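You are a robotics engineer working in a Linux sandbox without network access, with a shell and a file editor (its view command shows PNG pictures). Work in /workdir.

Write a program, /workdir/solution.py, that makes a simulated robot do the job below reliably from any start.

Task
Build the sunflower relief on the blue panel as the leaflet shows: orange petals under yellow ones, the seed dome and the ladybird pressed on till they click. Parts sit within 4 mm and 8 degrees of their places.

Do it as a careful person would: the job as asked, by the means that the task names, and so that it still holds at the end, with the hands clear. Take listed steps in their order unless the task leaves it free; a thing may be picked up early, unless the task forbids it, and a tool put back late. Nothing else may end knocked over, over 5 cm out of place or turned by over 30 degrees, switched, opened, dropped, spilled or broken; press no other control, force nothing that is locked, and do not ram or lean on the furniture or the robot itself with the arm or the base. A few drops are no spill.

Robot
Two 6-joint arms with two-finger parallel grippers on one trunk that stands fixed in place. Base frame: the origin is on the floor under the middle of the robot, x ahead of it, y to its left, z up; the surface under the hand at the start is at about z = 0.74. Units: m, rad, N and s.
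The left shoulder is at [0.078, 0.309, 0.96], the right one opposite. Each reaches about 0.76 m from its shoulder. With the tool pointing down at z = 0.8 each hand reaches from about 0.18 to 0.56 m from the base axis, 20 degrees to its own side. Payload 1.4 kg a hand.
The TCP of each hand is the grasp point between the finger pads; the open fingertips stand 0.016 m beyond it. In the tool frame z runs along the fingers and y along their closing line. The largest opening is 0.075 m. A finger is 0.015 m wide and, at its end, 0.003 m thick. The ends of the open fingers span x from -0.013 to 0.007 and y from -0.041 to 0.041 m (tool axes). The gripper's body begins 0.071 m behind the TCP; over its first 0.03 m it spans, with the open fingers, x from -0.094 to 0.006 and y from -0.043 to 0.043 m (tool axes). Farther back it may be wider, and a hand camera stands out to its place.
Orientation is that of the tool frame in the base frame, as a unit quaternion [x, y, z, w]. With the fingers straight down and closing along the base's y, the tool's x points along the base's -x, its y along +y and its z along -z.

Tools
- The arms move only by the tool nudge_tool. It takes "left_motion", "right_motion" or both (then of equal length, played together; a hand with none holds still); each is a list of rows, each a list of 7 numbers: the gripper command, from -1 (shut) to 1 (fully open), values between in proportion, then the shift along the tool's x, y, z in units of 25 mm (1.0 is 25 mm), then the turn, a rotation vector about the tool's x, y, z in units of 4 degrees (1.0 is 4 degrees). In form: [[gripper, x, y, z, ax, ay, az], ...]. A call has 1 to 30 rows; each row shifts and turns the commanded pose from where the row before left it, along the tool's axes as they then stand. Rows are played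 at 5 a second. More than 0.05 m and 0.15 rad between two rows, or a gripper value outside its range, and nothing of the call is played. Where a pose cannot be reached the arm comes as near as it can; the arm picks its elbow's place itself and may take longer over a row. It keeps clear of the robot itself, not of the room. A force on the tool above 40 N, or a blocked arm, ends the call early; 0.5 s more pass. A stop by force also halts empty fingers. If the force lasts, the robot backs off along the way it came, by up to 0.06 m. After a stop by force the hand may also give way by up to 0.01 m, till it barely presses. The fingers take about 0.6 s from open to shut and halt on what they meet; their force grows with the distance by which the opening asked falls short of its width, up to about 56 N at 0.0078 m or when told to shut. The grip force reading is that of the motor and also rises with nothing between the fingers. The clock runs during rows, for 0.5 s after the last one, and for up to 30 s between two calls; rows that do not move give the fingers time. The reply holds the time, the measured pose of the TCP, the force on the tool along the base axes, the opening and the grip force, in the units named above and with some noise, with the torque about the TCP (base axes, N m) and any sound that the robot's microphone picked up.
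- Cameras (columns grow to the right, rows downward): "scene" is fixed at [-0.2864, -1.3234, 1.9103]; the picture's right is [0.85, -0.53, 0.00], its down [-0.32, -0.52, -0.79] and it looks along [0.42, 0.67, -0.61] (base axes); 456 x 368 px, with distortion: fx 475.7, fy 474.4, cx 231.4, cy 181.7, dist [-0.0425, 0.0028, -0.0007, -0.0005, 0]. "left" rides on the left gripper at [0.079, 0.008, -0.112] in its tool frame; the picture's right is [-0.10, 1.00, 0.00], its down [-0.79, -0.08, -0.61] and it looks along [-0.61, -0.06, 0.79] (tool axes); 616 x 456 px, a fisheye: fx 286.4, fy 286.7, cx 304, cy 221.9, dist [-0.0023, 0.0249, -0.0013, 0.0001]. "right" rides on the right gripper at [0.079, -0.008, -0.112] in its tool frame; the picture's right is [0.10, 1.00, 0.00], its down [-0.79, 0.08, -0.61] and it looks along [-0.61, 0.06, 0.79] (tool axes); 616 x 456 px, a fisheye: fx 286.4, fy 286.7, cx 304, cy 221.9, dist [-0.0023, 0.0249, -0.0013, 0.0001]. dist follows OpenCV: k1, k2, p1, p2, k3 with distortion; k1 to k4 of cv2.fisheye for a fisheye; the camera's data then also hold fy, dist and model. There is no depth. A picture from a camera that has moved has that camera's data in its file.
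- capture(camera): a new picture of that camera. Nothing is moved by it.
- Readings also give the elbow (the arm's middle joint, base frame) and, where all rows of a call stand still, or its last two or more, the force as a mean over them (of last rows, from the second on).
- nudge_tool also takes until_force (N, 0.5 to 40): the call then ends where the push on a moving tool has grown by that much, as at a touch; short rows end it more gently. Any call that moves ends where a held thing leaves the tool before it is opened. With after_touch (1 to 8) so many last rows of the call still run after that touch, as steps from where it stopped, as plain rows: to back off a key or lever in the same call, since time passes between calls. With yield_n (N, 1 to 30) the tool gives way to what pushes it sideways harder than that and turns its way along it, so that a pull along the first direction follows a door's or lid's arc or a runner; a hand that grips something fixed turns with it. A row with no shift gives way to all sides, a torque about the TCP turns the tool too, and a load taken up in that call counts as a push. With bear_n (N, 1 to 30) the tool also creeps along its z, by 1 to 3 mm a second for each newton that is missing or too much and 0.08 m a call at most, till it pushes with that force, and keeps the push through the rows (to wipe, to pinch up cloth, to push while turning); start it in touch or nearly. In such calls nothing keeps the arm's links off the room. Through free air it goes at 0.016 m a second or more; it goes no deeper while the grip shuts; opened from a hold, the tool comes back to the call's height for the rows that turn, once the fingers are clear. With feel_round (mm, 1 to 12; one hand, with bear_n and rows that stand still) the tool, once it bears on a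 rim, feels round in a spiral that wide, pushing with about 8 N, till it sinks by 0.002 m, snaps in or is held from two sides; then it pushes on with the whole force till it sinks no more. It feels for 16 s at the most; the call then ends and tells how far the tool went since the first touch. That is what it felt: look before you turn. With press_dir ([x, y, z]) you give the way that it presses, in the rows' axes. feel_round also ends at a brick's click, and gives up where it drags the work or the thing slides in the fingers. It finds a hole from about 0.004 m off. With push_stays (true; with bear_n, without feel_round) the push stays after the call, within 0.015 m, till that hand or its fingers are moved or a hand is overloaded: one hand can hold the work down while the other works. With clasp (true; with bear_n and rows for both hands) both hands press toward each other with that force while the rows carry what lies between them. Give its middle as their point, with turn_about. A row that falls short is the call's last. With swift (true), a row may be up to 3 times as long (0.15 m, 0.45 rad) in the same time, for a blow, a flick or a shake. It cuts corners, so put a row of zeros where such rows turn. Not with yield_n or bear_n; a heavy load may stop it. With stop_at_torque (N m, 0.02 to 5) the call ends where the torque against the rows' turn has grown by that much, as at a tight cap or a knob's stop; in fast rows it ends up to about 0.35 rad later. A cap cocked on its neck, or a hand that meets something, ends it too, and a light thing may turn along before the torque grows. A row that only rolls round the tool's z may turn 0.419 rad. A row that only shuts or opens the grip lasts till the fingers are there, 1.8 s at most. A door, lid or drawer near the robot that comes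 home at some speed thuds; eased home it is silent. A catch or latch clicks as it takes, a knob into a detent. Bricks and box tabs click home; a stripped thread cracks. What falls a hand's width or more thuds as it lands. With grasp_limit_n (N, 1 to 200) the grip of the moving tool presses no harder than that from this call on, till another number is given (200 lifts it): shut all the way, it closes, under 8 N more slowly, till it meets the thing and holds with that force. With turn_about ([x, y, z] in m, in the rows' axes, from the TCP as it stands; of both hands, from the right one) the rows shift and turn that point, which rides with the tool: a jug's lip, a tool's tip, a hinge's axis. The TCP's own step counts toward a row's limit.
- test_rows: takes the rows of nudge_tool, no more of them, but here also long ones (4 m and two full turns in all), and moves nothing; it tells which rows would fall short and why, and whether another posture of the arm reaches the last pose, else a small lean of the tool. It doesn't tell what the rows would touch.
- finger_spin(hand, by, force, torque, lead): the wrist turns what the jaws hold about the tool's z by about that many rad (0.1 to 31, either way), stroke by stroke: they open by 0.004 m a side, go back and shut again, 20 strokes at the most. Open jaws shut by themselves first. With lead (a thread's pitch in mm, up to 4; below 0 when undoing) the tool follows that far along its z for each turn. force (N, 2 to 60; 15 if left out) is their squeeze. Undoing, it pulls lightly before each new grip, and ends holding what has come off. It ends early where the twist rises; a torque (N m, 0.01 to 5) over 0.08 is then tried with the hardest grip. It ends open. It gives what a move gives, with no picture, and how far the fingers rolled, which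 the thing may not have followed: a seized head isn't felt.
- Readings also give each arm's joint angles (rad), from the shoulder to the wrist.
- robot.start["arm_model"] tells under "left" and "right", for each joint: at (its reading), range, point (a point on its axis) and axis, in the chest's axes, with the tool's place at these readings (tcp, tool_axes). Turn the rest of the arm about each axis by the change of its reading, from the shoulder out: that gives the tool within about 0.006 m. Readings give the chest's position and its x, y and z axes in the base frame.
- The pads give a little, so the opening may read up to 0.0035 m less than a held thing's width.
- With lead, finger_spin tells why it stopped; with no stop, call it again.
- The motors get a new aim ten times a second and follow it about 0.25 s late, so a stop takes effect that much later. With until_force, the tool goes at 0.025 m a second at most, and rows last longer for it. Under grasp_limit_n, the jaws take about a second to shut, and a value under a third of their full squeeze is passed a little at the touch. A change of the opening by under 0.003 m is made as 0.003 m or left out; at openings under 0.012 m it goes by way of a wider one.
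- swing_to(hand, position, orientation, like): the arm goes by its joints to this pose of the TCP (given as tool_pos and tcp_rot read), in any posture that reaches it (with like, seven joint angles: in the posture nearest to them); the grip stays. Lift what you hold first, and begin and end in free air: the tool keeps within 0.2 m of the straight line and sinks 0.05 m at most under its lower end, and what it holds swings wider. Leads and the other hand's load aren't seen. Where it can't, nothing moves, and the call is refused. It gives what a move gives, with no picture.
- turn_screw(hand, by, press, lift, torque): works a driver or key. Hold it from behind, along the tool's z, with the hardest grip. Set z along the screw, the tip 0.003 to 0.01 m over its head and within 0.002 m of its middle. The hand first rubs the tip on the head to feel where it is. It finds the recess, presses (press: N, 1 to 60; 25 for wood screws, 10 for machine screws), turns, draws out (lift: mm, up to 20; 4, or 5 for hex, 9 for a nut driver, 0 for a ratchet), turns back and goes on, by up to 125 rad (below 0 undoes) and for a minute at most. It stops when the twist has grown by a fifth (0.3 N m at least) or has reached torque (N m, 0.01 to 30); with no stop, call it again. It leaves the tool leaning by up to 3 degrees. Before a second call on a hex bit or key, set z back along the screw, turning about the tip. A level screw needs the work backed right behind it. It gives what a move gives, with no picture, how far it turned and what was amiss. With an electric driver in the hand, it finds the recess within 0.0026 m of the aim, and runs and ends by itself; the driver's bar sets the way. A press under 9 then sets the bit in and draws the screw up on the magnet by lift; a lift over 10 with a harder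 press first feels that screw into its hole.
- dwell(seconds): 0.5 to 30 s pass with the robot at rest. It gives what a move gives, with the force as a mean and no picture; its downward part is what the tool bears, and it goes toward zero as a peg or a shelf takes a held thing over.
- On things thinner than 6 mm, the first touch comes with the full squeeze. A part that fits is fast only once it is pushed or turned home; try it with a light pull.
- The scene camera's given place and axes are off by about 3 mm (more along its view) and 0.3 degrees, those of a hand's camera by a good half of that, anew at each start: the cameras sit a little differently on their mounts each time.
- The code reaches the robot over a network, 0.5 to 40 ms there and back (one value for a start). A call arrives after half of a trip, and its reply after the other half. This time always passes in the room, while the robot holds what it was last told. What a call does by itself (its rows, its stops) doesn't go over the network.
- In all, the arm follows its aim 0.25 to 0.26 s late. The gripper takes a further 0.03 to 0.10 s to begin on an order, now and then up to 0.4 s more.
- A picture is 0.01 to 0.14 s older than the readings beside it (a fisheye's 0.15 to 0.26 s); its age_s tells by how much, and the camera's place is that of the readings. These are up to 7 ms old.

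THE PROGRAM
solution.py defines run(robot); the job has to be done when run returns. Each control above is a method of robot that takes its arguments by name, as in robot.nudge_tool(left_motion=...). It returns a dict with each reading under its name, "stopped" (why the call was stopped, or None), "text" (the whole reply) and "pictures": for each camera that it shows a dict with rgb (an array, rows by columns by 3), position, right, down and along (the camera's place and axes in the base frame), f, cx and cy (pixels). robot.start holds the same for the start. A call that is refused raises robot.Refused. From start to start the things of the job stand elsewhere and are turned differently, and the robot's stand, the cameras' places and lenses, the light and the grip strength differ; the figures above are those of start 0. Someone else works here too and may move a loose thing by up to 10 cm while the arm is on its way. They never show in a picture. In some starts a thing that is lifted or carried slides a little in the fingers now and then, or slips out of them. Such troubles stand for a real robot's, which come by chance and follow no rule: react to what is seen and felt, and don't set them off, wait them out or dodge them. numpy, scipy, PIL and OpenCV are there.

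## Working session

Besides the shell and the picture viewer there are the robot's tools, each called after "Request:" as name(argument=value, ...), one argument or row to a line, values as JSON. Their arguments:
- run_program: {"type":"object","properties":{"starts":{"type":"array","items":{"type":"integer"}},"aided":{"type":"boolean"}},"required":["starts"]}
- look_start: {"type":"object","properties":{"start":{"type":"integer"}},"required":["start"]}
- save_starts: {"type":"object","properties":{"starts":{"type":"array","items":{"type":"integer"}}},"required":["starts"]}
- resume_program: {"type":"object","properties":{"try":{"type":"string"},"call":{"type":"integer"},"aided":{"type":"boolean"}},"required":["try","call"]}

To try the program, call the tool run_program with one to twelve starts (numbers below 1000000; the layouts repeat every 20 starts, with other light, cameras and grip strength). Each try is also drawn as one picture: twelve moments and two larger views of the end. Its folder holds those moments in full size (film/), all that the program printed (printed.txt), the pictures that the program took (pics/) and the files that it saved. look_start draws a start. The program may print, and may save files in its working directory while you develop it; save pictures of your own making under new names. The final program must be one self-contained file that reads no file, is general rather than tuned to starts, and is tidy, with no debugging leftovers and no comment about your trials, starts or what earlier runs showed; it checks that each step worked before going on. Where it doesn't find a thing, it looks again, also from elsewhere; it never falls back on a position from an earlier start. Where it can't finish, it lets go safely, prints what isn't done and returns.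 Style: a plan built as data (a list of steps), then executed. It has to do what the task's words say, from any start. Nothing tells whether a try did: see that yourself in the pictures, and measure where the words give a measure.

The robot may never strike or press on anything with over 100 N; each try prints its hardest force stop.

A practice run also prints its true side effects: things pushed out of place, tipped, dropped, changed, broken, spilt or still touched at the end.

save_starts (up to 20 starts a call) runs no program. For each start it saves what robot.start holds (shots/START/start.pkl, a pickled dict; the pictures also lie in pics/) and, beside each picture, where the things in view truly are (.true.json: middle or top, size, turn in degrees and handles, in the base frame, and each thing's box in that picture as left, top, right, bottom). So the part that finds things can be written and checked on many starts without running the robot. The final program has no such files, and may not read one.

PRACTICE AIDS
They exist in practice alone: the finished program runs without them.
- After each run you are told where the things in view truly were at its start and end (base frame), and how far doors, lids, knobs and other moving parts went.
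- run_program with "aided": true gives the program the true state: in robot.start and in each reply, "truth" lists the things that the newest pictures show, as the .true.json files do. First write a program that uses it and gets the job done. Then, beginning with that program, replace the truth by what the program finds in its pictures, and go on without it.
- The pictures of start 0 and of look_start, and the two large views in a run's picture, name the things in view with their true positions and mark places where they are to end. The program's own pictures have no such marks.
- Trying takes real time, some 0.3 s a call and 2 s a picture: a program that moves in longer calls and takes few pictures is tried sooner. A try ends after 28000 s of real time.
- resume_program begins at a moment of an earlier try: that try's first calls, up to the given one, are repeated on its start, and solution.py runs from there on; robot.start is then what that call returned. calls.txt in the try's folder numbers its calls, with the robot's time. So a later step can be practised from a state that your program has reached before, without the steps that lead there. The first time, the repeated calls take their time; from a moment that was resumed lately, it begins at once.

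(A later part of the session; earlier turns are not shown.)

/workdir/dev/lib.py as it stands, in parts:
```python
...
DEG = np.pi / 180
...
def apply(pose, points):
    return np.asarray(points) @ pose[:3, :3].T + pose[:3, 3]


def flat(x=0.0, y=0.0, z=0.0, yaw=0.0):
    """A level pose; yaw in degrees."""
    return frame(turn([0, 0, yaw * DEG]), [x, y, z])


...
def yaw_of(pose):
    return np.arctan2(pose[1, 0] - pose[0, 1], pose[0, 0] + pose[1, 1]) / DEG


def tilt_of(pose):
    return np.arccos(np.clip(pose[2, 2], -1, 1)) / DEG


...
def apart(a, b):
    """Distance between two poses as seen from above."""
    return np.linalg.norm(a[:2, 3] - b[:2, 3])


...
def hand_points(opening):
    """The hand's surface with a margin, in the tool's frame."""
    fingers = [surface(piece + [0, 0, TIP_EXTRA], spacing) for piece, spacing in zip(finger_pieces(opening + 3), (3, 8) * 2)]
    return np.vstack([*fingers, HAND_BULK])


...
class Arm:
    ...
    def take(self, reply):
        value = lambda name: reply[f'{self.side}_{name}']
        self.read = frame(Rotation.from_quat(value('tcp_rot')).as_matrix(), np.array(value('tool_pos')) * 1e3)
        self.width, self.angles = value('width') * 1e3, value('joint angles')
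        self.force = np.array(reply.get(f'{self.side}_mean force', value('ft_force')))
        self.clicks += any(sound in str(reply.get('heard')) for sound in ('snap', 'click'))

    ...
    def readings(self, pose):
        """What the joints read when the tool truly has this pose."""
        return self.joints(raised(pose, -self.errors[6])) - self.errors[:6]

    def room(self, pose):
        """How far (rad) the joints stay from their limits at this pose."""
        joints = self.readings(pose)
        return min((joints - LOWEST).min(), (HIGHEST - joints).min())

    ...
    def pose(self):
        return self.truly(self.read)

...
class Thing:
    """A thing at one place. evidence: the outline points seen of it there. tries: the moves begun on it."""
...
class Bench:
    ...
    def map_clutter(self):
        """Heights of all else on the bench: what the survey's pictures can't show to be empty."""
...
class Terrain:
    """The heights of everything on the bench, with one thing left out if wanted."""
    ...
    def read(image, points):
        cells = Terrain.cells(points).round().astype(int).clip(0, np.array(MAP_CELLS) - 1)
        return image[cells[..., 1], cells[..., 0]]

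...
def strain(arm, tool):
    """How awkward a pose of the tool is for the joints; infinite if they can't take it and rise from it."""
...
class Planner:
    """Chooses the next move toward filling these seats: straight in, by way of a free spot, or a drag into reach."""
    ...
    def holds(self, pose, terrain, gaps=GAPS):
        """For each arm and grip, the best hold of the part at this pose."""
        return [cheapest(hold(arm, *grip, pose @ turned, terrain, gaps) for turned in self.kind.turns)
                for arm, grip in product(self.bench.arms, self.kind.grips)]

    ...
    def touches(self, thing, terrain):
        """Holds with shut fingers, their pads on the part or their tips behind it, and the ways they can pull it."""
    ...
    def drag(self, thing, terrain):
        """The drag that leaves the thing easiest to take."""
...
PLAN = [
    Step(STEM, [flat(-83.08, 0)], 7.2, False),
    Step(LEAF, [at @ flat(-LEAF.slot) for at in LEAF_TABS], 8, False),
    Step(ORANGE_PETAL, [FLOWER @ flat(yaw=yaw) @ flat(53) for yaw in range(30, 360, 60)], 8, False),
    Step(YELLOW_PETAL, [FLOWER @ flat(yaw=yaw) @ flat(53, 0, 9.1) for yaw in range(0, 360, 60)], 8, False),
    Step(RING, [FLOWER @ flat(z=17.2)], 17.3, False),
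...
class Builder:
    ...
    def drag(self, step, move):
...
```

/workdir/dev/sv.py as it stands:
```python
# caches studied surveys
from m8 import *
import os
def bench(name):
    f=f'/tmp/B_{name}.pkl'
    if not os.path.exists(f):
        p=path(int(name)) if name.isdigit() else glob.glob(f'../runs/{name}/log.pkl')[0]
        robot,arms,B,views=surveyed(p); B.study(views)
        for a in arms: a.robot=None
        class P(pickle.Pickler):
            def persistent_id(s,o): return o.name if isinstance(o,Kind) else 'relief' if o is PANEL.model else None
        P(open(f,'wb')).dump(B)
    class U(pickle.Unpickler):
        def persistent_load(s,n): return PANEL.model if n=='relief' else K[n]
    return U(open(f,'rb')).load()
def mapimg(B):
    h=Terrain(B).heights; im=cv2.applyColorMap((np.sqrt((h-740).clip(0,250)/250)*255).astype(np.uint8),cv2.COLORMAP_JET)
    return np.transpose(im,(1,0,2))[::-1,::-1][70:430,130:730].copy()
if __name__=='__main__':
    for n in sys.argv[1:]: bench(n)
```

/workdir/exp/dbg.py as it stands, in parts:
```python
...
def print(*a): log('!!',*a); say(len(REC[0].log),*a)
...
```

```bash
cd /workdir/dev && (python sv.py 017_start4 017_start0 014_start5 & python sv.py 017_start2 014_start3 016_start14; wait) && cat > p2.py <<'E'
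from sv import *
B=bench(sys.argv[1]); B.map_clutter(); x,y=map(float,sys.argv[2:4]); th=min(B.loose,key=lambda t:apart(t.pose,flat(x,y)))
print(th.kind.name,th.pose[:2,3],yaw_of(th.pose),[a.errors*[1e3]*7 for a in B.arms][0][:0],[np.r_[a.errors[:6]/DEG,a.errors[6]] for a in B.arms])
step=[s for s in PLAN if s.kind is th.kind][0]; P=Planner(B,th.kind,[Thing(th.kind,p) for p in step.seats]); T=Terrain(B,but=th)
print('holds',np.array([h.cost for h in P.holds(th.pose,T)]))
L=[]
for t,ways in P.touches(th,T):
    tool=th.pose@t.grip; pts=apply(tool,hand_points(0.2)); d=T.read(T.heights,pts)-pts[:,2]
    L.append((strain(t.arm,tool),t.cost,t.arm.side,len(ways),t.arm.readings(tool),tilt_of(tool),d.max(),pts[d.argmax()],t.arm.room(tool)))
for l in sorted(L,key=lambda l:(l[0]==np.inf,l[1],-l[-1]))[:8]: print(*l)
m=P.drag(th,T); print(m.cost,m.take.cost,m.leave.cost,m.leave.pose[:2,3])
cv2.imwrite('/workdir/v/a.png',mapimg(B))
E
python p2.py 017_start4 735 -50; python p2.py 017_start4 744 132; python p2.py 017_start0 758 113
```

```text
orange petal [740.33 -33.39] -119.5237995920697 [] [array([ 1.14, -1.53, -0.32, -1.62, -0.67,  4.03, -6.55]), array([ 1.29,  0.63, -1.1 ,  1.31,  1.45, -1.48,  0.16])]
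holds [inf inf inf inf inf inf inf inf inf inf inf inf inf inf inf inf inf inf inf inf inf inf inf inf inf inf inf inf inf inf inf inf]
inf inf right 1 [ 0.4   1.74 -0.05  0.31 -0.02 -1.62] 124.99999999999999 1.5578229042971543 [656.22 -41.77 746.79] -0.298049655657145
inf inf right 1 [ 0.25  1.75 -0.07  0.32  0.1   1.44] 124.99999999999999 226.6380392042223 [ 751.86 -159.09  813.36] -0.3186806048038599
inf inf right 1 [ 0.41  1.77 -0.11  0.34 -0.03 -1.61] 124.99999999999999 3.2239258860788595 [639.68  28.79 745.13] -0.36420424722681205
inf inf right 1 [ 0.27  1.78 -0.12  0.35  0.08  1.45] 124.99999999999999 226.22120754068294 [ 759.96 -146.38  813.78] -0.37453701995431116
inf inf right 1 [ 0.39  1.75 -0.14  0.4  -0.02 -1.09] 124.99999999999999 -0.9454609866237433 [761.11 -42.19 740.95] -0.3902827401082826
inf inf right 1 [ 0.42  1.79 -0.15  0.36 -0.05 -1.6 ] 124.99999999999999 3.2239258860788595 [640.1   38.48 745.13] -0.40002170623653205
inf inf right 1 [ 0.28  1.79 -0.15  0.36  0.07  1.46] 124.99999999999999 239.09359680808143 [ 751.99 -139.97  800.91] -0.40002170623653205
inf inf right 1 [ 0.26  1.76 -0.16  0.41  0.09  0.92] 124.99999999999999 236.450814161695 [ 753.33 -172.35  803.55] -0.41037166320737256
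inf inf inf [740.33 -33.39]
yellow petal [745.38 151.03] 125.79919551051348 [] [array([ 1.14, -1.53, -0.32, -1.62, -0.67,  4.03, -6.55]), array([ 1.29,  0.63, -1.1 ,  1.31,  1.45, -1.48,  0.16])]
holds [inf inf inf inf inf inf inf inf inf inf inf inf inf inf inf inf inf inf inf inf inf inf inf inf inf inf inf inf inf inf inf inf]
1.0268690873295014 1.5268690873295014 left 1 [-0.31  1.52  0.38  0.03  0.04  1.55] 125.00000000000001 -0.1430195065257749 [771.21 138.8  740.14] 0.13494329506990543
0.6960802677290036 1.9000018826833958 left 1 [-0.3   1.46  0.5  -0.03  0.02  1.56] 125.00000000000001 -0.1430195065257749 [767.7  149.19 740.14] 0.24954923699127657
0.5680524117919418 inf left 1 [-0.28  1.4   0.64 -0.11  0.01  1.57] 125.00000000000001 20.09297126193269 [580.71 207.63 875.91] 0.3864556997244958
0.6000220281758655 inf left 1 [-0.13  1.42  0.6  -0.08 -0.11 -1.48] 125.00000000000001 58.210609472197575 [591.93 221.08 825.79] 0.347923396755186
0.7626938554534186 inf left 1 [-0.14  1.47  0.48 -0.02 -0.1  -1.49] 125.00000000000001 50.07672089353207 [562.57 230.67 845.92] 0.22546785083453252
0.7682064885631794 inf left 1 [-0.28  1.43  0.47  0.02  0.01  1.05] 125.00000000000001 15.78150625360172 [649.47 297.25 784.22] 0.2225597542048473
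0.9131198980756177 inf left 1 [-0.13  1.46  0.42  0.05 -0.11 -0.96] 125.00000000000001 29.912640627744054 [604.24 226.44 842.09] 0.17162183632530792
1.024293706506252 inf left 1 [-0.16  1.52  0.38  0.03 -0.09 -1.5 ] 125.00000000000001 60.22461169051212 [580.24 217.2  835.78] 0.13494329506990543
12.722306618229414 1.5268690873295014 8.695437530899913 [725.84 155.28]
orange petal [747.8  116.46] -79.64984726718826 [] [array([-0.57, -1.03, -0.48,  3.11,  1.83, -2.79, -8.11]), array([ 0.64,  0.83, -1.91,  5.01, -0.06, -1.53, -2.7 ])]
holds [inf inf inf inf inf inf inf inf inf inf inf inf inf inf inf inf inf inf inf inf inf inf inf inf inf inf inf inf inf inf inf inf]
1.0202962106984432 2.2242178256528358 left 1 [-0.32  1.51  0.39 -0.03  0.04  1.57] 124.99999999999999 -0.1430195065257749 [767.87 117.59 740.14] 0.13786564855608624
1.1932918621581747 3.1011350920669596 left 1 [-0.3   1.5   0.33  0.04  0.02  1.06] 124.99999999999999 -0.9454609866237433 [764.26 136.38 740.95] 0.07729692097219482
1.1451268205890754 6.530029907063154 left 1 [-0.18  1.53  0.34 -0.   -0.08 -1.49] 124.99999999999999 3.223925886078746 [704.36 248.34 745.13] 0.09262843531245535
0.6535797642418797 6.742404465670351 left 1 [-0.3   1.44  0.55 -0.11  0.03  1.58] 124.99999999999999 3.223925886078746 [656.49 101.47 745.13] 0.29709391539626573
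0.7395741270641709 6.8283988284926425 left 1 [-0.15  1.47  0.48 -0.07 -0.1  -1.48] 124.99999999999999 3.223925886078746 [695.12 246.23 745.13] 0.23361511388823952
inf inf left 1 [-0.2   1.59  0.22  0.06 -0.06 -1.5 ] 124.99999999999999 1.5578229042971543 [703.56 235.38 746.79] -0.025191080151699824
inf inf left 1 [-0.35  1.59  0.22  0.06  0.06  1.56] 124.99999999999999 180.76722542835228 [713.46  18.52 835.23] -0.025191080151704487
inf inf left 1 [-0.24  1.59  0.22  0.06 -0.02 -1.53] 124.99999999999999 -0.1430195065257749 [767.62  91.52 740.14] -0.031998046211657694
12.318979869066366 2.2242178256528358 7.59476204341353 [689.83 131.93]
```

Request:
run_program(
  starts=[1,2,3,5,6,7],
  aided=true,
)

```text
start 1: the program ran to its end; ended at 1095 s after 653 calls; force stops 0; side effects: none; picture: runs/019_start1/film.png
truly, at the start (base frame, m): blue relief panel middle [0.412, -0.184, 0.763], turned -89.0 degrees; orange petal middle [0.33, -0.026, 0.745], turned -22.0 degrees; orange petal middle [0.437, 0.047, 0.745], turned -173.0 degrees; orange petal middle [0.456, 0.162, 0.744], turned -179.0 degrees; orange petal middle [0.295, 0.117, 0.744], turned 13.0 degrees; orange petal middle [0.657, 0.08, 0.744], turned -13.0 degrees; orange petal middle [0.579, 0.001, 0.745], turned -21.0 degrees; yellow petal middle [0.273, 0.049, 0.745], turned 169.0 degrees; yellow petal middle [0.321, 0.187, 0.744], turned 167.0 degrees; yellow petal middle [0.478, -0.011, 0.744], turned -180.0 degrees; yellow petal middle [0.395, 0.099, 0.745], turned -1.0 degrees; yellow petal middle [0.491, 0.225, 0.744], turned 23.0 degrees; yellow petal middle [0.599, 0.253, 0.744], turned 22.0 degrees; green leaf middle [0.314, -0.429, 0.744], turned 1.0 degrees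; green leaf middle [0.546, -0.356, 0.744], turned -125.0 degrees; flower stem middle [0.343, -0.332, 0.744], turned 85.0 degrees
truly, at the end (base frame, m): blue relief panel middle [0.412, -0.184, 0.763], turned -89.0 degrees; orange petal middle [0.509, -0.208, 0.756], turned -28.0 degrees; orange petal middle [0.417, -0.21, 0.756], turned -149.0 degrees; orange petal middle [0.462, -0.236, 0.756], turned -91.0 degrees; orange petal middle [0.508, -0.155, 0.756], turned 31.0 degrees; orange petal middle [0.461, -0.13, 0.756], turned 92.0 degrees; orange petal middle [0.415, -0.158, 0.756], turned 152.0 degrees; yellow petal middle [0.409, -0.184, 0.766], turned -179.0 degrees; yellow petal middle [0.488, -0.137, 0.766], turned 60.0 degrees; yellow petal middle [0.436, -0.229, 0.766], turned -121.0 degrees; yellow petal middle [0.515, -0.181, 0.766], turned 2.0 degrees; yellow petal middle [0.434, -0.138, 0.766], turned 122.0 degrees; yellow petal middle [0.489, -0.229, 0.766], turned -60.0 degrees; green leaf middle [0.292, -0.136, 0.756], turned 81.0 degrees; green leaf middle [0.307, -0.234, 0.756], turned -75.0 degrees; flower stem middle [0.329, -0.185, 0.756], turned 91.0 degrees
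153 the orange petal is not where it was seen; looking again
399 the yellow petal is not where it was seen; looking again
406 the yellow petal is not where it was seen; looking again
413 the yellow petal is not where it was seen; looking again
611 the ladybird is not where it was seen; looking again
653 The sunflower is built.
calls 653 cpu 87

start 2: the program ran to its end; ended at 1391 s after 777 calls; force stops 0; side effects: none; picture: runs/019_start2/film.png
truly, at the start (base frame, m): blue relief panel middle [0.466, -0.124, 0.763], turned -91.0 degrees; orange petal middle [0.326, 0.024, 0.745], turned 6.0 degrees; orange petal middle [0.478, 0.165, 0.744], turned -88.0 degrees; orange petal middle [0.539, 0.171, 0.744], turned 92.0 degrees; orange petal middle [0.718, 0.151, 0.744], turned 135.0 degrees; orange petal middle [0.596, 0.09, 0.745], turned -169.0 degrees; orange petal middle [0.345, 0.297, 0.744], turned -20.0 degrees; yellow petal middle [0.32, 0.083, 0.744], turned 177.0 degrees; yellow petal middle [0.321, 0.212, 0.745], turned -166.0 degrees; yellow petal middle [0.426, 0.064, 0.745], turned -10.0 degrees; yellow petal middle [0.369, 0.147, 0.744], turned 4.0 degrees; yellow petal middle [0.528, 0.034, 0.745], turned 0.0 degrees; yellow petal middle [0.535, 0.277, 0.744], turned 24.0 degrees; green leaf middle [0.368, -0.32, 0.744], turned -14.0 degrees; green leaf middle [0.311, -0.406, 0.744], turned 178.0 degrees; flower stem middle [0.583, -0.418, 0.744], turned 93.0 degrees
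truly, at the end (base frame, m): blue relief panel middle [0.47, -0.126, 0.763], turned -91.0 degrees; orange petal middle [0.518, -0.179, 0.756], turned -92.0 degrees; orange petal middle [0.473, -0.152, 0.756], turned -151.0 degrees; orange petal middle [0.521, -0.074, 0.756], turned 88.0 degrees; orange petal middle [0.565, -0.154, 0.756], turned -31.0 degrees; orange petal middle [0.475, -0.1, 0.756], turned 149.0 degrees; orange petal middle [0.566, -0.101, 0.756], turned 29.0 degrees; yellow petal middle [0.467, -0.126, 0.766], turned 179.0 degrees; yellow petal middle [0.493, -0.172, 0.766], turned -121.0 degrees; yellow petal middle [0.493, -0.081, 0.766], turned 122.0 degrees; yellow petal middle [0.545, -0.173, 0.766], turned -62.0 degrees; yellow petal middle [0.573, -0.127, 0.766], turned -1.0 degrees; yellow petal middle [0.547, -0.081, 0.766], turned 59.0 degrees; green leaf middle [0.351, -0.074, 0.756], turned 80.0 degrees; green leaf middle [0.363, -0.173, 0.756], turned -78.0 degrees; flower stem middle [0.387, -0.124, 0.756], turned 89.0 degrees
683 the ladybird is not where it was seen; looking again
689 the ladybird is not where it was seen; looking again
695 the ladybird is not where it was seen; looking again
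701 the ladybird is not where it was seen; looking again
707 the ladybird is not where it was seen; looking again
713 the ladybird is not where it was seen; looking again
719 the ladybird is not where it was seen; looking again
725 the ladybird is not where it was seen; looking again
731 the ladybird is not where it was seen; looking again
777 The sunflower is built.
calls 777 cpu 119

start 3: the program ran to its end; ended at 1389 s after 758 calls; force stops 0; side effects: none; picture: runs/019_start3/film.png
truly, at the start (base frame, m): blue relief panel middle [0.411, -0.087, 0.763], turned -91.0 degrees; orange petal middle [0.337, 0.066, 0.744], turned -8.0 degrees; orange petal middle [0.314, 0.281, 0.744], turned -79.0 degrees; orange petal middle [0.407, 0.315, 0.745], turned 167.0 degrees; orange petal middle [0.283, 0.209, 0.745], turned 2.0 degrees; orange petal middle [0.601, 0.347, 0.744], turned 147.0 degrees; orange petal middle [0.509, 0.167, 0.744], turned 149.0 degrees; yellow petal middle [0.276, 0.142, 0.745], turned -160.0 degrees; yellow petal middle [0.272, 0.357, 0.744], turned -1.0 degrees; yellow petal middle [0.377, 0.145, 0.744], turned -22.0 degrees; yellow petal middle [0.394, 0.234, 0.745], turned -8.0 degrees; yellow petal middle [0.483, 0.077, 0.744], turned -3.0 degrees; yellow petal middle [0.562, 0.257, 0.745], turned 164.0 degrees; green leaf middle [0.294, -0.353, 0.744], turned 56.0 degrees; green leaf middle [0.523, -0.261, 0.744], turned -150.0 degrees; flower stem middle [0.346, -0.234, 0.744], turned 98.0 degrees
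truly, at the end (base frame, m): blue relief panel middle [0.412, -0.087, 0.763], turned -91.0 degrees; orange petal middle [0.508, -0.116, 0.756], turned -31.0 degrees; orange petal middle [0.46, -0.141, 0.756], turned -94.0 degrees; orange petal middle [0.462, -0.035, 0.756], turned 91.0 degrees; orange petal middle [0.509, -0.063, 0.756], turned 29.0 degrees; orange petal middle [0.416, -0.115, 0.756], turned -149.0 degrees; orange petal middle [0.416, -0.061, 0.756], turned 149.0 degrees; yellow petal middle [0.409, -0.087, 0.766], turned 179.0 degrees; yellow petal middle [0.489, -0.043, 0.766], turned 59.0 degrees; yellow petal middle [0.435, -0.134, 0.766], turned -121.0 degrees; yellow petal middle [0.487, -0.134, 0.766], turned -61.0 degrees; yellow petal middle [0.515, -0.089, 0.766], turned -1.0 degrees; yellow petal middle [0.436, -0.042, 0.766], turned 120.0 degrees; green leaf middle [0.293, -0.036, 0.756], turned 79.0 degrees; green leaf middle [0.306, -0.135, 0.756], turned -77.0 degrees; flower stem middle [0.329, -0.086, 0.756], turned 89.0 degrees
543 the right arm stopped: out of reach; looking again
720 the ladybird is not where it was seen; looking again
758 The sunflower is built.
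calls 758 cpu 171

start 5: the program ran to its end; ended at 1132 s after 671 calls; force stops 0; side effects: none; picture: runs/019_start5/film.png
truly, at the start (base frame, m): blue relief panel middle [0.389, -0.234, 0.763], turned -91.0 degrees; orange petal middle [0.252, -0.041, 0.744], turned -112.0 degrees; orange petal middle [0.558, 0.19, 0.744], turned 151.0 degrees; orange petal middle [0.251, 0.2, 0.744], turned 159.0 degrees; orange petal middle [0.259, 0.045, 0.745], turned -2.0 degrees; orange petal middle [0.457, -0.006, 0.745], turned 177.0 degrees; orange petal middle [0.408, 0.104, 0.744], turned -173.0 degrees; yellow petal middle [0.357, 0.043, 0.744], turned 5.0 degrees; yellow petal middle [0.239, 0.117, 0.744], turned 13.0 degrees; yellow petal middle [0.353, -0.056, 0.744], turned 110.0 degrees; yellow petal middle [0.43, 0.175, 0.744], turned 167.0 degrees; yellow petal middle [0.442, -0.088, 0.744], turned 1.0 degrees; yellow petal middle [0.569, 0.061, 0.744], turned -61.0 degrees; green leaf middle [0.276, -0.464, 0.744], turned -14.0 degrees; green leaf middle [0.304, -0.534, 0.744], turned 178.0 degrees; flower stem middle [0.266, -0.382, 0.744], turned -96.0 degrees
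truly, at the end (base frame, m): blue relief panel middle [0.39, -0.234, 0.763], turned -91.0 degrees; orange petal middle [0.438, -0.288, 0.756], turned -91.0 degrees; orange petal middle [0.485, -0.263, 0.756], turned -31.0 degrees; orange petal middle [0.44, -0.182, 0.756], turned 90.0 degrees; orange petal middle [0.486, -0.21, 0.756], turned 29.0 degrees; orange petal middle [0.393, -0.261, 0.756], turned -151.0 degrees; orange petal middle [0.394, -0.208, 0.756], turned 150.0 degrees; yellow petal middle [0.464, -0.282, 0.766], turned -62.0 degrees; yellow petal middle [0.413, -0.281, 0.766], turned -121.0 degrees; yellow petal middle [0.414, -0.189, 0.766], turned 120.0 degrees; yellow petal middle [0.387, -0.234, 0.766], turned 179.0 degrees; yellow petal middle [0.467, -0.19, 0.766], turned 59.0 degrees; yellow petal middle [0.492, -0.236, 0.766], turned -1.0 degrees; green leaf middle [0.271, -0.182, 0.756], turned 79.0 degrees; green leaf middle [0.283, -0.281, 0.756], turned -77.0 degrees; flower stem middle [0.306, -0.233, 0.756], turned -91.0 degrees
633 the ladybird is not where it was seen; looking again
671 The sunflower is built.
calls 671 cpu 87

start 6: the program ran to its end; ended at 1130 s after 658 calls; force stops 0; side effects: none; picture: runs/019_start6/film.png
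truly, at the start (base frame, m): blue relief panel middle [0.362, -0.175, 0.763], turned -88.0 degrees; orange petal middle [0.235, -0.012, 0.745], turned 2.0 degrees; orange petal middle [0.372, 0.038, 0.745], turned -173.0 degrees; orange petal middle [0.329, 0.21, 0.744], turned 89.0 degrees; orange petal middle [0.241, 0.136, 0.744], turned 152.0 degrees; orange petal middle [0.546, 0.124, 0.744], turned 92.0 degrees; orange petal middle [0.467, 0.121, 0.745], turned -3.0 degrees; yellow petal middle [0.257, 0.056, 0.745], turned -179.0 degrees; yellow petal middle [0.234, 0.257, 0.744], turned -2.0 degrees; yellow petal middle [0.373, -0.016, 0.745], turned 2.0 degrees; yellow petal middle [0.364, 0.114, 0.744], turned -141.0 degrees; yellow petal middle [0.494, 0.002, 0.744], turned -26.0 degrees; yellow petal middle [0.414, 0.206, 0.744], turned -155.0 degrees; green leaf middle [0.224, -0.409, 0.744], turned 55.0 degrees; green leaf middle [0.605, -0.413, 0.744], turned -80.0 degrees; flower stem middle [0.252, -0.329, 0.744], turned -88.0 degrees
truly, at the end (base frame, m): blue relief panel middle [0.363, -0.175, 0.763], turned -88.0 degrees; orange petal middle [0.366, -0.149, 0.756], turned 152.0 degrees; orange petal middle [0.368, -0.202, 0.756], turned -148.0 degrees; orange petal middle [0.458, -0.146, 0.756], turned 32.0 degrees; orange petal middle [0.459, -0.198, 0.756], turned -28.0 degrees; orange petal middle [0.411, -0.121, 0.756], turned 92.0 degrees; orange petal middle [0.415, -0.227, 0.756], turned -88.0 degrees; yellow petal middle [0.36, -0.176, 0.766], turned -178.0 degrees; yellow petal middle [0.438, -0.127, 0.766], turned 62.0 degrees; yellow petal middle [0.466, -0.172, 0.766], turned 2.0 degrees; yellow petal middle [0.388, -0.221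, 0.766], turned -118.0 degrees; yellow petal middle [0.44, -0.219, 0.766], turned -58.0 degrees; yellow petal middle [0.385, -0.129, 0.766], turned 122.0 degrees; green leaf middle [0.241, -0.13, 0.756], turned 82.0 degrees; green leaf middle [0.259, -0.228, 0.756], turned -74.0 degrees; flower stem middle [0.28, -0.178, 0.756], turned -88.0 degrees
91 the leaf is not where it was seen; looking again
153 the orange petal is not where it was seen; looking again
230 the orange petal is not where it was seen; looking again
326 the left arm stopped: out of reach; looking again
504 the yellow petal is not where it was seen; looking again
658 The sunflower is built.
calls 658 cpu 128

start 7: the program ran to its end; ended at 1348 s after 797 calls; force stops 0; side effects: none; picture: runs/019_start7/film.png
truly, at the start (base frame, m): blue relief panel middle [0.405, -0.125, 0.763], turned -90.0 degrees; orange petal middle [0.263, 0.033, 0.745], turned -2.0 degrees; orange petal middle [0.429, 0.101, 0.744], turned -163.0 degrees; orange petal middle [0.372, 0.328, 0.744], turned 96.0 degrees; orange petal middle [0.273, 0.171, 0.744], turned -41.0 degrees; orange petal middle [0.666, 0.139, 0.744], turned 167.0 degrees; orange petal middle [0.52, 0.276, 0.744], turned 100.0 degrees; yellow petal middle [0.322, 0.083, 0.745], turned 176.0 degrees; yellow petal middle [0.258, 0.273, 0.744], turned 59.0 degrees; yellow petal middle [0.416, 0.028, 0.745], turned -9.0 degrees; yellow petal middle [0.5, 0.18, 0.744], turned 20.0 degrees; yellow petal middle [0.53, 0.1, 0.744], turned 173.0 degrees; yellow petal middle [0.625, 0.25, 0.744], turned -115.0 degrees; green leaf middle [0.266, -0.376, 0.744], turned -5.0 degrees; green leaf middle [0.572, -0.394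, 0.744], turned 101.0 degrees; flower stem middle [0.296, -0.29, 0.744], turned -87.0 degrees
truly, at the end (base frame, m): blue relief panel middle [0.412, -0.135, 0.763], turned -92.0 degrees; orange petal middle [0.508, -0.112, 0.756], turned 28.0 degrees; orange petal middle [0.417, -0.108, 0.756], turned 147.0 degrees; orange petal middle [0.415, -0.162, 0.756], turned -152.0 degrees; orange petal middle [0.506, -0.165, 0.756], turned -33.0 degrees; orange petal middle [0.462, -0.084, 0.756], turned 90.0 degrees; orange petal middle [0.46, -0.19, 0.756], turned -91.0 degrees; yellow petal middle [0.408, -0.135, 0.766], turned 178.0 degrees; yellow petal middle [0.486, -0.184, 0.766], turned -63.0 degrees; yellow petal middle [0.515, -0.139, 0.766], turned -1.0 degrees; yellow petal middle [0.433, -0.182, 0.766], turned -122.0 degrees; yellow petal middle [0.437, -0.09, 0.766], turned 118.0 degrees; yellow petal middle [0.49, -0.093, 0.766], turned 57.0 degrees; green leaf middle [0.294, -0.08, 0.756], turned 78.0 degrees; green leaf middle [0.304, -0.18, 0.756], turned -78.0 degrees; flower stem middle [0.328, -0.132, 0.756], turned -92.0 degrees
293 the panel is not where it was seen; looking again
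797 The sunflower is built.
calls 797 cpu 102
```

View /workdir/runs/019_start7/film.png

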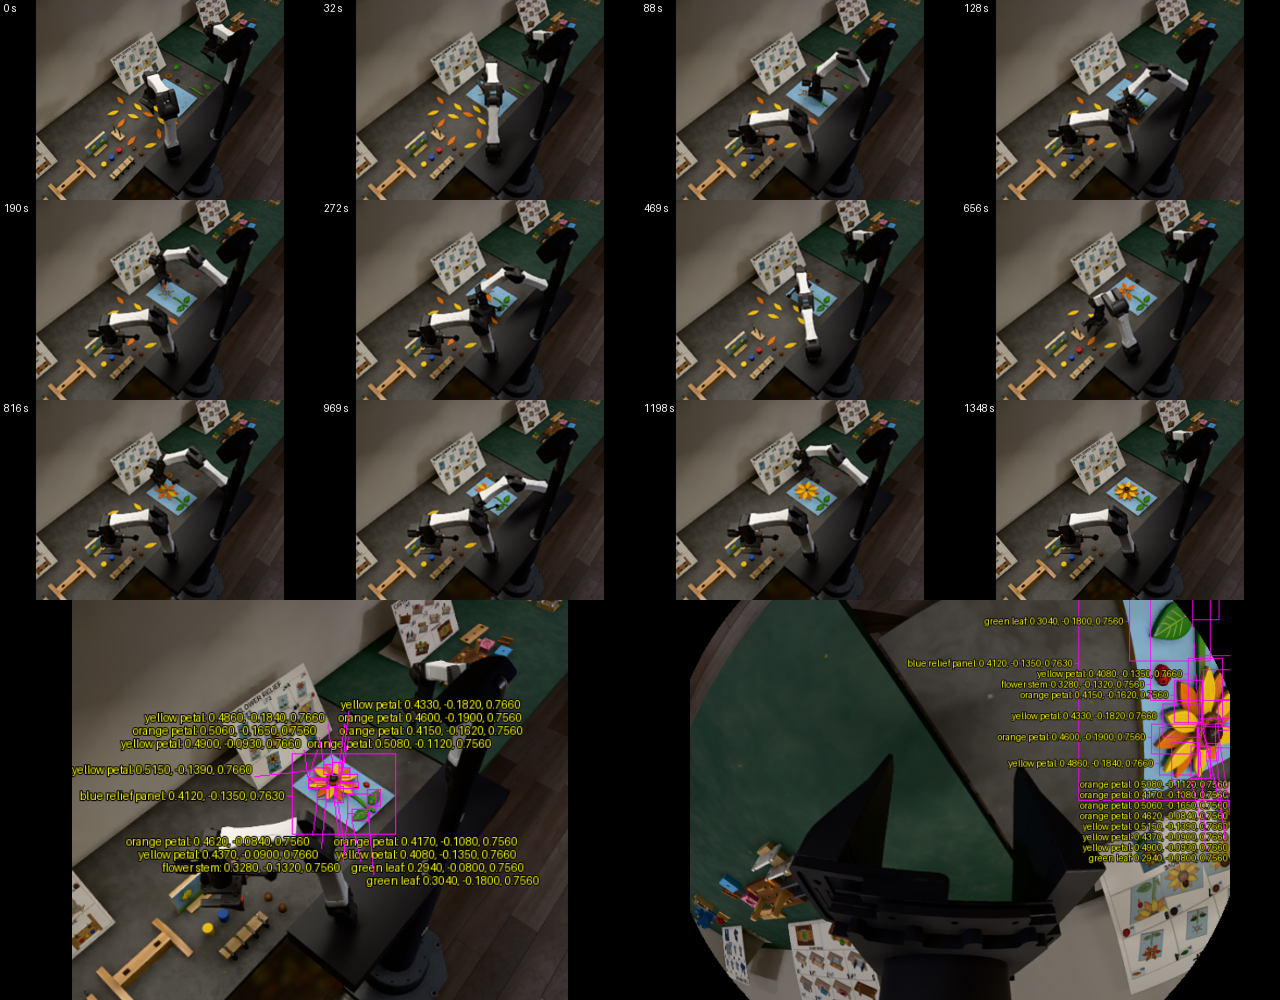

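```bash
cd /workdir; for s in 1 2 3 5 6 7; do echo == $s; grep -A200 '== seed ring' runs/019_start$s/log.txt | grep -v ' panel \| hand \|search\| down ' | cut -c1-120 | grep -v 'miss.* [12][0-9]\.[0-9]\]' | uniq -f1 | head -48; done
```

```text
== 1
545 == seed ring seat right 0 0.01 0.01 [ 437.1 -443.8] [ 456.6 -191.9]
556 miss [-0.3 -0.9 32.6] 0.9 729 [-2.  -0.8  0.2]
558 slid? [ 1.8 -0.1 -0.1 -0.5 -1.  -0.9] 0.71 65
560 slid? [ 1.9 -0.  -0.3 -0.6 -0.6  1. ] 0.68 62
562 slid? [ 2.3  0.2  1.2 -0.7  7.3  1.5] 0.76 68
564 slid? [ 2.3  0.1  1.1 -0.4  7.1  0.8] 0.74 67
564 miss [-0.6  1.6 19. ] 0.91 753 [1.2 0.7 0.1]
566 slid? [ 2.2  0.2  1.3 -0.8  7.5  1.6] 0.75 69
573 left [-0.   0.3  1.1 -0.   0.5 -0. ] 0.96 71
573 == seed dome seat right 0 0.01 0.01 [ 244.5 -514.7] [ 456.6 -192. ]
590 miss [0.6 0.1 2.5] 0.9 837 [0.5 0.2 0.1]
597 left [0. 0. 0. 0. 0. 0.] 1.0 0
602 press 4 [-0.3  0.3  0.1] [-0.2 -0.5  4.9] 0
603 press 10 [-0.2  0.4 -1.4] [-1.4 -0.5 10.3] 0
604 press 16 [-0.8  0.8 -2.4] [-1.3 -0.3 15.5] 0
605 press 22 [-0.4  0.8 -4.3] [-0.1 -0.  21.5] 1
609 left [0. 0. 0. 0. 0. 0.] 1.0 0
609 == ladybird seat right 20 0.11 0.14 [ 527.6 -451.9] [ 357.8 -266. ]
611 !! the ladybird is not where it was seen; looking again
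615 == ladybird seat right 4 0.14 0.07 [ 532.7 -450.3] [ 357.8 -266. ]
626 miss [ 0.2  1.2 20. ] 0.9 759 [0.1 0.1 1.1]
630 miss [ 1.4  0.7 10. ] 0.89 747 [0.8 0.5 1.1]
632 miss [0.1 0.4 8.1] 0.9 751 [0.7 0.5 0.8]
634 miss [ 0.1 -0.3  1.3] 0.88 708 [-0.8  0.9  0.8]
641 left [ 0.5 -0.2  0.6  0.4  0.1 -1.5] 1.0 45
643 left [ 0.4 -0.3  0.9 -0.8 -0.2 -0.8] 1.0 41
646 press 4 [ 0.2 -0.2  0.4] [0.1 0.2 5.1] 1
647 press 10 [ 0.2 -0.1 -0.5] [-0.6 -0.2 10.3] 1
648 press 16 [ 0.3 -0.1 -1.7] [ 0.7  0.6 15. ] 2
652 left [ 0.2 -0.   0.1 -0.  -0.5 -0.7] 1.0 39
653 !! The sunflower is built.
== 2
613 == seed ring seat right 0 0.0 0.09 [ 484.6 -305.8] [ 517.4 -119. ]
623 slid? [ 1.   0.1 -1.6 -0.6 -0.7  0.8] 0.82 65
625 slid? [ 1.4  0.  -2.2 -0.4 -1.2  1.7] 0.75 59
625 miss [ 1.1  1.7 31.1] 0.91 820 [-2.  -1.4 -0.1]
627 slid? [ 1.1  0.2 -1.9 -0.3 -1.8  1. ] 0.6 47
629 slid? [ 0.5  0.1 -0.9 -0.1 -1.   0.6] 0.58 46
631 slid? [ 0.6  0.2 -0.9 -0.4 -0.7  0. ] 0.59 45
633 slid? [ 2.3  0.1 -1.6 -0.7  4.   1.2] 0.64 50
633 miss [0.4 0.5 9.8] 0.91 854 [ 1.9  0.9 -0.1]
640 left [-0.2  0.5  0.6 -0.4  0.1  0. ] 0.92 66
640 == seed dome seat right 0 0.01 0.11 [ 476.5 -393.4] [ 517.3 -119.1]
653 miss [ 1.6  1.7 10. ] 0.9 902 [-3.3 -1.9  0.5]
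659 miss [ 1.4  0.9 12. ] 0.9 890 [-2.7 -1.4  0.4]
661 miss [0.4 0.2 5.9] 0.9 915 [-0.7 -0.9  0.9]
662 feel  [[0.0, -0.0004, -0.0001]]
664 miss [0.3 0.  2.3] 0.89 926 [ 3.4  1.7 -1.5]
670 left [0. 0. 0. 0. 0. 0.] 1.0 0
672 left [ 0.4 -0.2  0.9  0.4  0.1 -0. ] 0.93 13
675 press 4 [ 0.2 -0.2 -0.8] [-1.7 -0.6  4.3] 0
676 press 10 [-0.4 -0.3 -2.2] [ 1.6  0.5 11.2] 0
677 press 16 [-1.2 -0.8 -4.4] [-0.4  0.2 15.1] 1
681 left [0. 0. 0. 0. 0. 0.] 1.0 0
681 == ladybird seat right 24 0.04 0.09 [ 457.4 -445. ] [ 418.9 -194. ]
683 !! the ladybird is not where it was seen; looking again
687 == ladybird seat right 21 0.17 0.36 [ 456.4 -446.4] [ 418.8 -194.1]
689 !! the ladybird is not where it was seen; looking again
693 == ladybird seat right 24 0.04 0.09 [ 456.8 -447.4] [ 418.8 -194.1]
695 !! the ladybird is not where it was seen; looking again
699 == ladybird seat right 21 0.17 0.36 [ 456.3 -446.1] [ 418.7 -194.2]
701 !! the ladybird is not where it was seen; looking again
705 == ladybird seat right 24 0.03 0.09 [ 456.9 -446.4] [ 418.7 -194.2]
707 !! the ladybird is not where it was seen; looking again
711 == ladybird seat right 21 0.17 0.36 [ 456.  -446.4] [ 418.6 -194.3]
713 !! the ladybird is not where it was seen; looking again
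717 == ladybird seat right 24 0.04 0.09 [ 456.5 -447. ] [ 418.6 -194.4]
719 !! the ladybird is not where it was seen; looking again
723 == ladybird seat right 21 0.17 0.36 [ 456.  -446.3] [ 418.5 -194.5]
725 !! the ladybird is not where it was seen; looking again
729 == ladybird seat right 24 0.03 0.09 [ 456.1 -447. ] [ 418.5 -194.5]
731 !! the ladybird is not where it was seen; looking again
735 == ladybird seat right 20 0.2 0.13 [ 455.9 -445.6] [ 418.5 -194.5]
750 miss [-1.   1.   9.9] 0.87 565 [-1.7 -0.6  1.1]
752 miss [-0.4  1.3  9.3] 0.88 568 [-0.4  0.3  0.9]
754 miss [-2.5  1.1  9.4] 0.86 559 [-1.2 -0.6  0.9]
756 miss [-2.7  1.1  7. ] 0.85 538 [-2.  -0.5  6.3]
757 feel  it sank and bears again, or is held from two sides; the com [[0.0033, -0.0009, -0.0053]]
759 miss [1.  0.3 1.8] 0.87 524 [ 0.7 -0.2 -0.4]
765 left [ 0.9  0.5  0.5 -0.5 -0.9  0.2] 1.0 48
== 3
650 == seed ring seat right 0 0.01 0.02 [ 396.  -345.2] [ 458.1 -101.2]
661 slid? [ 0.8 -0.  -0.8 -0.3 -0.5  0.4] 0.68 54
661 miss [ 0.  -0.3 31.9] 0.84 608 [-0.2 -0.5  0.3]
663 slid? [ 3.5  0.1 -2.2 -0.2  4.5  0.9] 0.73 55
665 slid? [-2.1 -0.3  0.4  0.3 -5.   0.3] 0.68 54
665 miss [-1.3 -0.8 15. ] 0.84 644 [1.9 0.6 0.1]
667 slid? [-0.7 -0.3  1.   0.6  1.   1.4] 0.71 53
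669 slid? [-0.2  0.1  0.   0.  -0.2 -0.6] 0.68 51
671 slid? [ 0.6  0.3 -1.  -0.2 -0.8  1. ] 0.69 50
672 feel  [[0.0, -0.0001, -0.0018]]
674 slid? [-3.1 -0.2  1.2 -0.1  1.2 -0.4] 0.77 71
674 miss [ 1.5  0.4 -0.4] 0.8 657 [-1.1 -1.1 -0.5]
680 left [0.1 0.4 0.5 0.2 0.5 0. ] 0.96 72
680 == seed dome seat right 6 0.36 0.84 [ 641.5 -353.1] [ 458.1 -101.1]
694 slid? [ 4.   0.1 -2.4 -0.2 -5.1 -0.5] 0.71 29
696 slid? [-5.1 -0.4  1.   0.  -7.6  0.2] 0.67 18
698 slid? [ -5.4  -0.3   1.   -0.1 -10.9  -0. ] 0.83 20
700 miss [ 0.3 -0.4  5.8] 0.87 757 [-2.1 -1.4  2.2]
707 left [ 0.8 -0.2  1.5 -0.7 -1.   0. ] 1.0 22
709 left [0. 0. 0. 0. 0. 0.] 1.0 0
712 press 4 [ 0.7 -0.9  0.2] [0.4 0.7 5.4] 0
713 press 10 [ 0.4 -1.1 -1.2] [ 1.6  1.3 11.8] 0
714 press 16 [-0.3 -0.6 -3.2] [ 1.5  0.6 16.8] 1
718 left [0. 0. 0. 0. 0. 0.] 1.0 0
718 == ladybird seat right 24 0.03 0.24 [ 465.9 -405.3] [ 356.2 -170.5]
720 !! the ladybird is not where it was seen; looking again
724 == ladybird seat right 0 0.04 0.02 [ 465.2 -408.8] [ 356.  -170.6]
737 miss [-0.   0.   9.4] 0.89 691 [-0.3  0.2  0.8]
739 miss [-0.  -0.3  1.3] 0.89 683 [-1.4 -0.3  2.7]
746 left [ 0.6 -0.1  0.5 -0.7 -0.3  1.1] 1.0 39
748 left [ 0.4  0.4  0.2  0.5 -0.2  0.5] 1.0 38
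751 press 4 [0.7 0.3 0. ] [0.7 0.3 7.1] 1
752 press 10 [ 0.5  0.5 -1. ] [-0.9 -0.3 10.7] 1
753 press 16 [ 0.3  0.6 -2.7] [ 0.1 -0.1 16.3] 2
757 left [ 0.1  0.4 -0.3  0.3 -0.4  0.7] 1.0 38
758 !! The sunflower is built.
== 5
549 == seed ring relay right 7 0.41 1.29 [ 617.7 -486.6] [304.  16.]
567 == seed ring seat right 0 0.0 0.01 [312.3  26.7] [ 438.7 -228.9]
578 slid? [-0.4 -0.1 -0.6 -0.4 -2.  -0.6] 0.82 69
578 miss [ 1.6  0.9 34.7] 0.93 658 [1.  0.4 1.1]
580 slid? [ 2.1  0.  -2.2 -0.   2.8 -0.2] 0.78 57
582 slid? [ 1.5 -0.1 -1.4 -0.1  3.1  1.5] 0.79 60
586 slid? [ 1.5 -0.1 -1.4 -0.   3.4  1.7] 0.8 57
588 slid? [ 1.9 -0.1 -1.8  0.2  3.4 -0.5] 0.79 57
595 left [-0.   0.1  1.2  0.1  0.4  0. ] 0.97 70
595 == seed dome seat right 0 0.0 0.01 [ 414.3 -526.6] [ 438.7 -228.9]
612 miss [-0.2  0.1  3.4] 0.94 765 [ 0.3 -0.2  0.6]
619 left [0. 0. 0. 0. 0. 0.] 1.0 0
624 press 4 [0.4 0.7 0. ] [-2.7 -0.5  5.3] 0
625 press 10 [ 0.2 -0.1 -0.9] [-0.1 -0.2 11. ] 0
626 press 16 [ 0.5 -0.2 -1.6] [ 0.5  0.4 16.5] 0
627 press 22 [ 0.1 -0.8 -3.1] [-1.3 -0.  21.1] 1
631 left [0. 0. 0. 0. 0. 0.] 1.0 0
631 == ladybird seat right 28 0.09 0.14 [ 514.5 -457.1] [ 340.5 -303.6]
633 !! the ladybird is not where it was seen; looking again
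637 == ladybird seat right 4 0.08 0.07 [ 516.8 -459.9] [ 340.5 -303.7]
650 miss [0.1 0.5 8.7] 0.89 725 [-0.3 -0.6  1.3]
652 miss [ 0.1 -0.2  1.3] 0.89 697 [ 0.4 -0.2  0.9]
659 left [ 0.4 -0.1  0.4  0.4 -0.6 -2.2] 1.0 44
661 left [ 0.4 -0.1  0.2  0.5 -0.2 -1.1] 1.0 40
664 press 4 [-1.4  0.4  1. ] [-0.7  0.   6.2] 1
665 press 10 [-1.2  1.2  0.5] [-0.  -0.3 11.5] 1
666 press 16 [-1.4  1.2 -1.1] [-0.1 -0.8 17.5] 2
670 left [ 0.2 -0.  -0.2  0.3 -0.3 -1.2] 1.0 37
671 !! The sunflower is built.
== 6
565 == seed ring seat right 0 0.01 0.01 [ 422.1 -383.9] [ 400.3 -181.4]
574 slid? [ 0.8 -0.  -0.5 -0.   0.1 -0.4] 0.75 57
576 slid? [ 0.9 -0.1 -0.6 -0.4  0.2 -0. ] 0.72 56
576 miss [ 0.4 -0.4 33.9] 0.93 665 [-0.5 -0.7  0.6]
578 slid? [ 0.8 -0.  -0.2 -0.4  0.6  2.2] 0.68 54
578 miss [ 1.6  0.7 22. ] 0.92 681 [0.4 0.  0.9]
580 slid? [ 3.   0.1 -1.4 -0.   4.5  1.7] 0.73 54
582 slid? [ 2.8  0.  -1.2 -0.   5.   0.7] 0.77 59
589 left [-0.2  0.2  0.6 -0.2  0.6 -0. ] 0.97 71
589 == seed dome seat right 0 0.0 0.01 [ 336.  -416.8] [ 400.3 -181.4]
600 miss [-0.2 -0.4 23. ] 0.94 711 [-0.4 -0.2 -0.1]
602 miss [ 0.  0. 13.] 0.93 730 [ 0.1 -0.2  1.1]
604 miss [0.5 0.3 3.2] 0.92 744 [-1.3 -0.3  0.7]
611 left [0. 0. 0. 0. 0. 0.] 1.0 0
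616 press 4 [ 0.9  0.5 -0.9] [1.5 0.8 5.8] 0
617 press 10 [ 1.   0.2 -1.8] [ 1.3  0.6 11.9] 0
618 press 16 [ 1.  -0.1 -3.9] [ 0.4  0.3 16.2] 1
622 left [0. 0. 0. 0. 0. 0.] 1.0 0
622 == ladybird seat right 28 0.09 0.15 [ 496.4 -504.8] [ 302.2 -256.5]
639 miss [ 0.5 -0.4  0.9] 0.73 745 [-0.8  0.3  3.7]
646 left [ 0.5 -0.6  0.2 -0.1 -0.7 -0.5] 1.0 46
648 left [ 0.9 -0.2  0.5 -0.2 -0.  -1.2] 1.0 40
651 press 4 [-0.3  0.2 -0.5] [-0.7 -0.5  6. ] 1
652 press 10 [-0.3 -0.  -1.1] [ 0.1 -0.3 12.1] 1
653 press 16 [-0.5  0.1 -2.7] [-0.7 -0.9 14.1] 2
657 left [ 0.5 -0.  -0.  -0.8  0.1  0.4] 1.0 38
658 !! The sunflower is built.
== 7
697 == seed ring seat right 0 0.07 0.01 [ 543.8 -279.8] [ 449.6 -138. ]
708 slid? [ 0.   0.1 -1.1 -0.2 -2.1 -1.3] 0.77 75
708 miss [ 2.4  0.5 36.3] 0.8 635 [-2.8 -1.7  0.4]
710 slid? [-0.6 -0.   2.1  0.3  8.4  1.6] 0.73 66
712 slid? [ 0.4  0.1  0.7 -0.2  6.9  1. ] 0.74 70
714 slid? [ 0.2  0.  -1.1 -0.2 -1.7  0.6] 0.67 64
716 slid? [ 0.3 -0.   0.8  0.   7.   1.3] 0.73 69
718 slid? [ 0.1 -0.   1.1 -0.1  7.3  1. ] 0.73 70
719 feel  [[0.0002, 0.0004, -0.0016]]
721 slid? [-0.8 -0.   0.  -0.1  3.9 -0.2] 0.73 65
721 miss [-0.1 -0.2  0.9] 0.74 644 [-1.   0.5  1.2]
727 left [-0.1 -0.4  0.9  0.3  0.2 -0. ] 0.95 70
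727 == seed dome seat right 0 0.0 0.01 [ 456.1 -283. ] [ 449.7 -138. ]
744 miss [-0.9  0.3  4.4] 0.79 711 [-0.  -0.5  0.8]
751 left [0. 0. 0. 0. 0. 0.] 1.0 0
756 press 4 [-0.4  0.6 -0.8] [-1.2 -0.7  5.3] 0
757 press 10 [-0.4  0.3 -2.1] [-1.9 -0.5 10.9] 0
758 press 16 [-0.4  0.5 -3.3] [ 0.2  0.4 15.7] 0
759 press 22 [-0.5  0.5 -5.3] [ 0.  -0.1 21.5] 1
763 left [0. 0. 0. 0. 0. 0.] 1.0 0
763 == ladybird seat right 0 0.07 0.01 [ 378.1 -432.3] [ 348.6 -208.8]
776 miss [-0.4  0.   9. ] 0.9 688 [-0.1 -0.2  0.9]
778 miss [0.1 0.2 1.1] 0.89 652 [ 0.1 -0.3  2.5]
785 left [ 0.4  0.2  0.5 -0.1 -0.5  0.5] 1.0 39
787 left [ 0.1  0.6  0.3  0.5 -0.1  0.7] 1.0 38
790 press 4 [-0.1  0.1 -0.5] [ 0.4 -0.2  4.8] 1
791 press 10 [-0.   0.2 -1.6] [ 0.8 -0.1 10.8] 1
792 press 16 [-0.4  0.1 -3.1] [-0.7 -0.4 14.4] 2
796 left [ 0.   0.1 -0.3  0.5 -0.2  1.9] 1.0 38
797 !! The sunflower is built.
```

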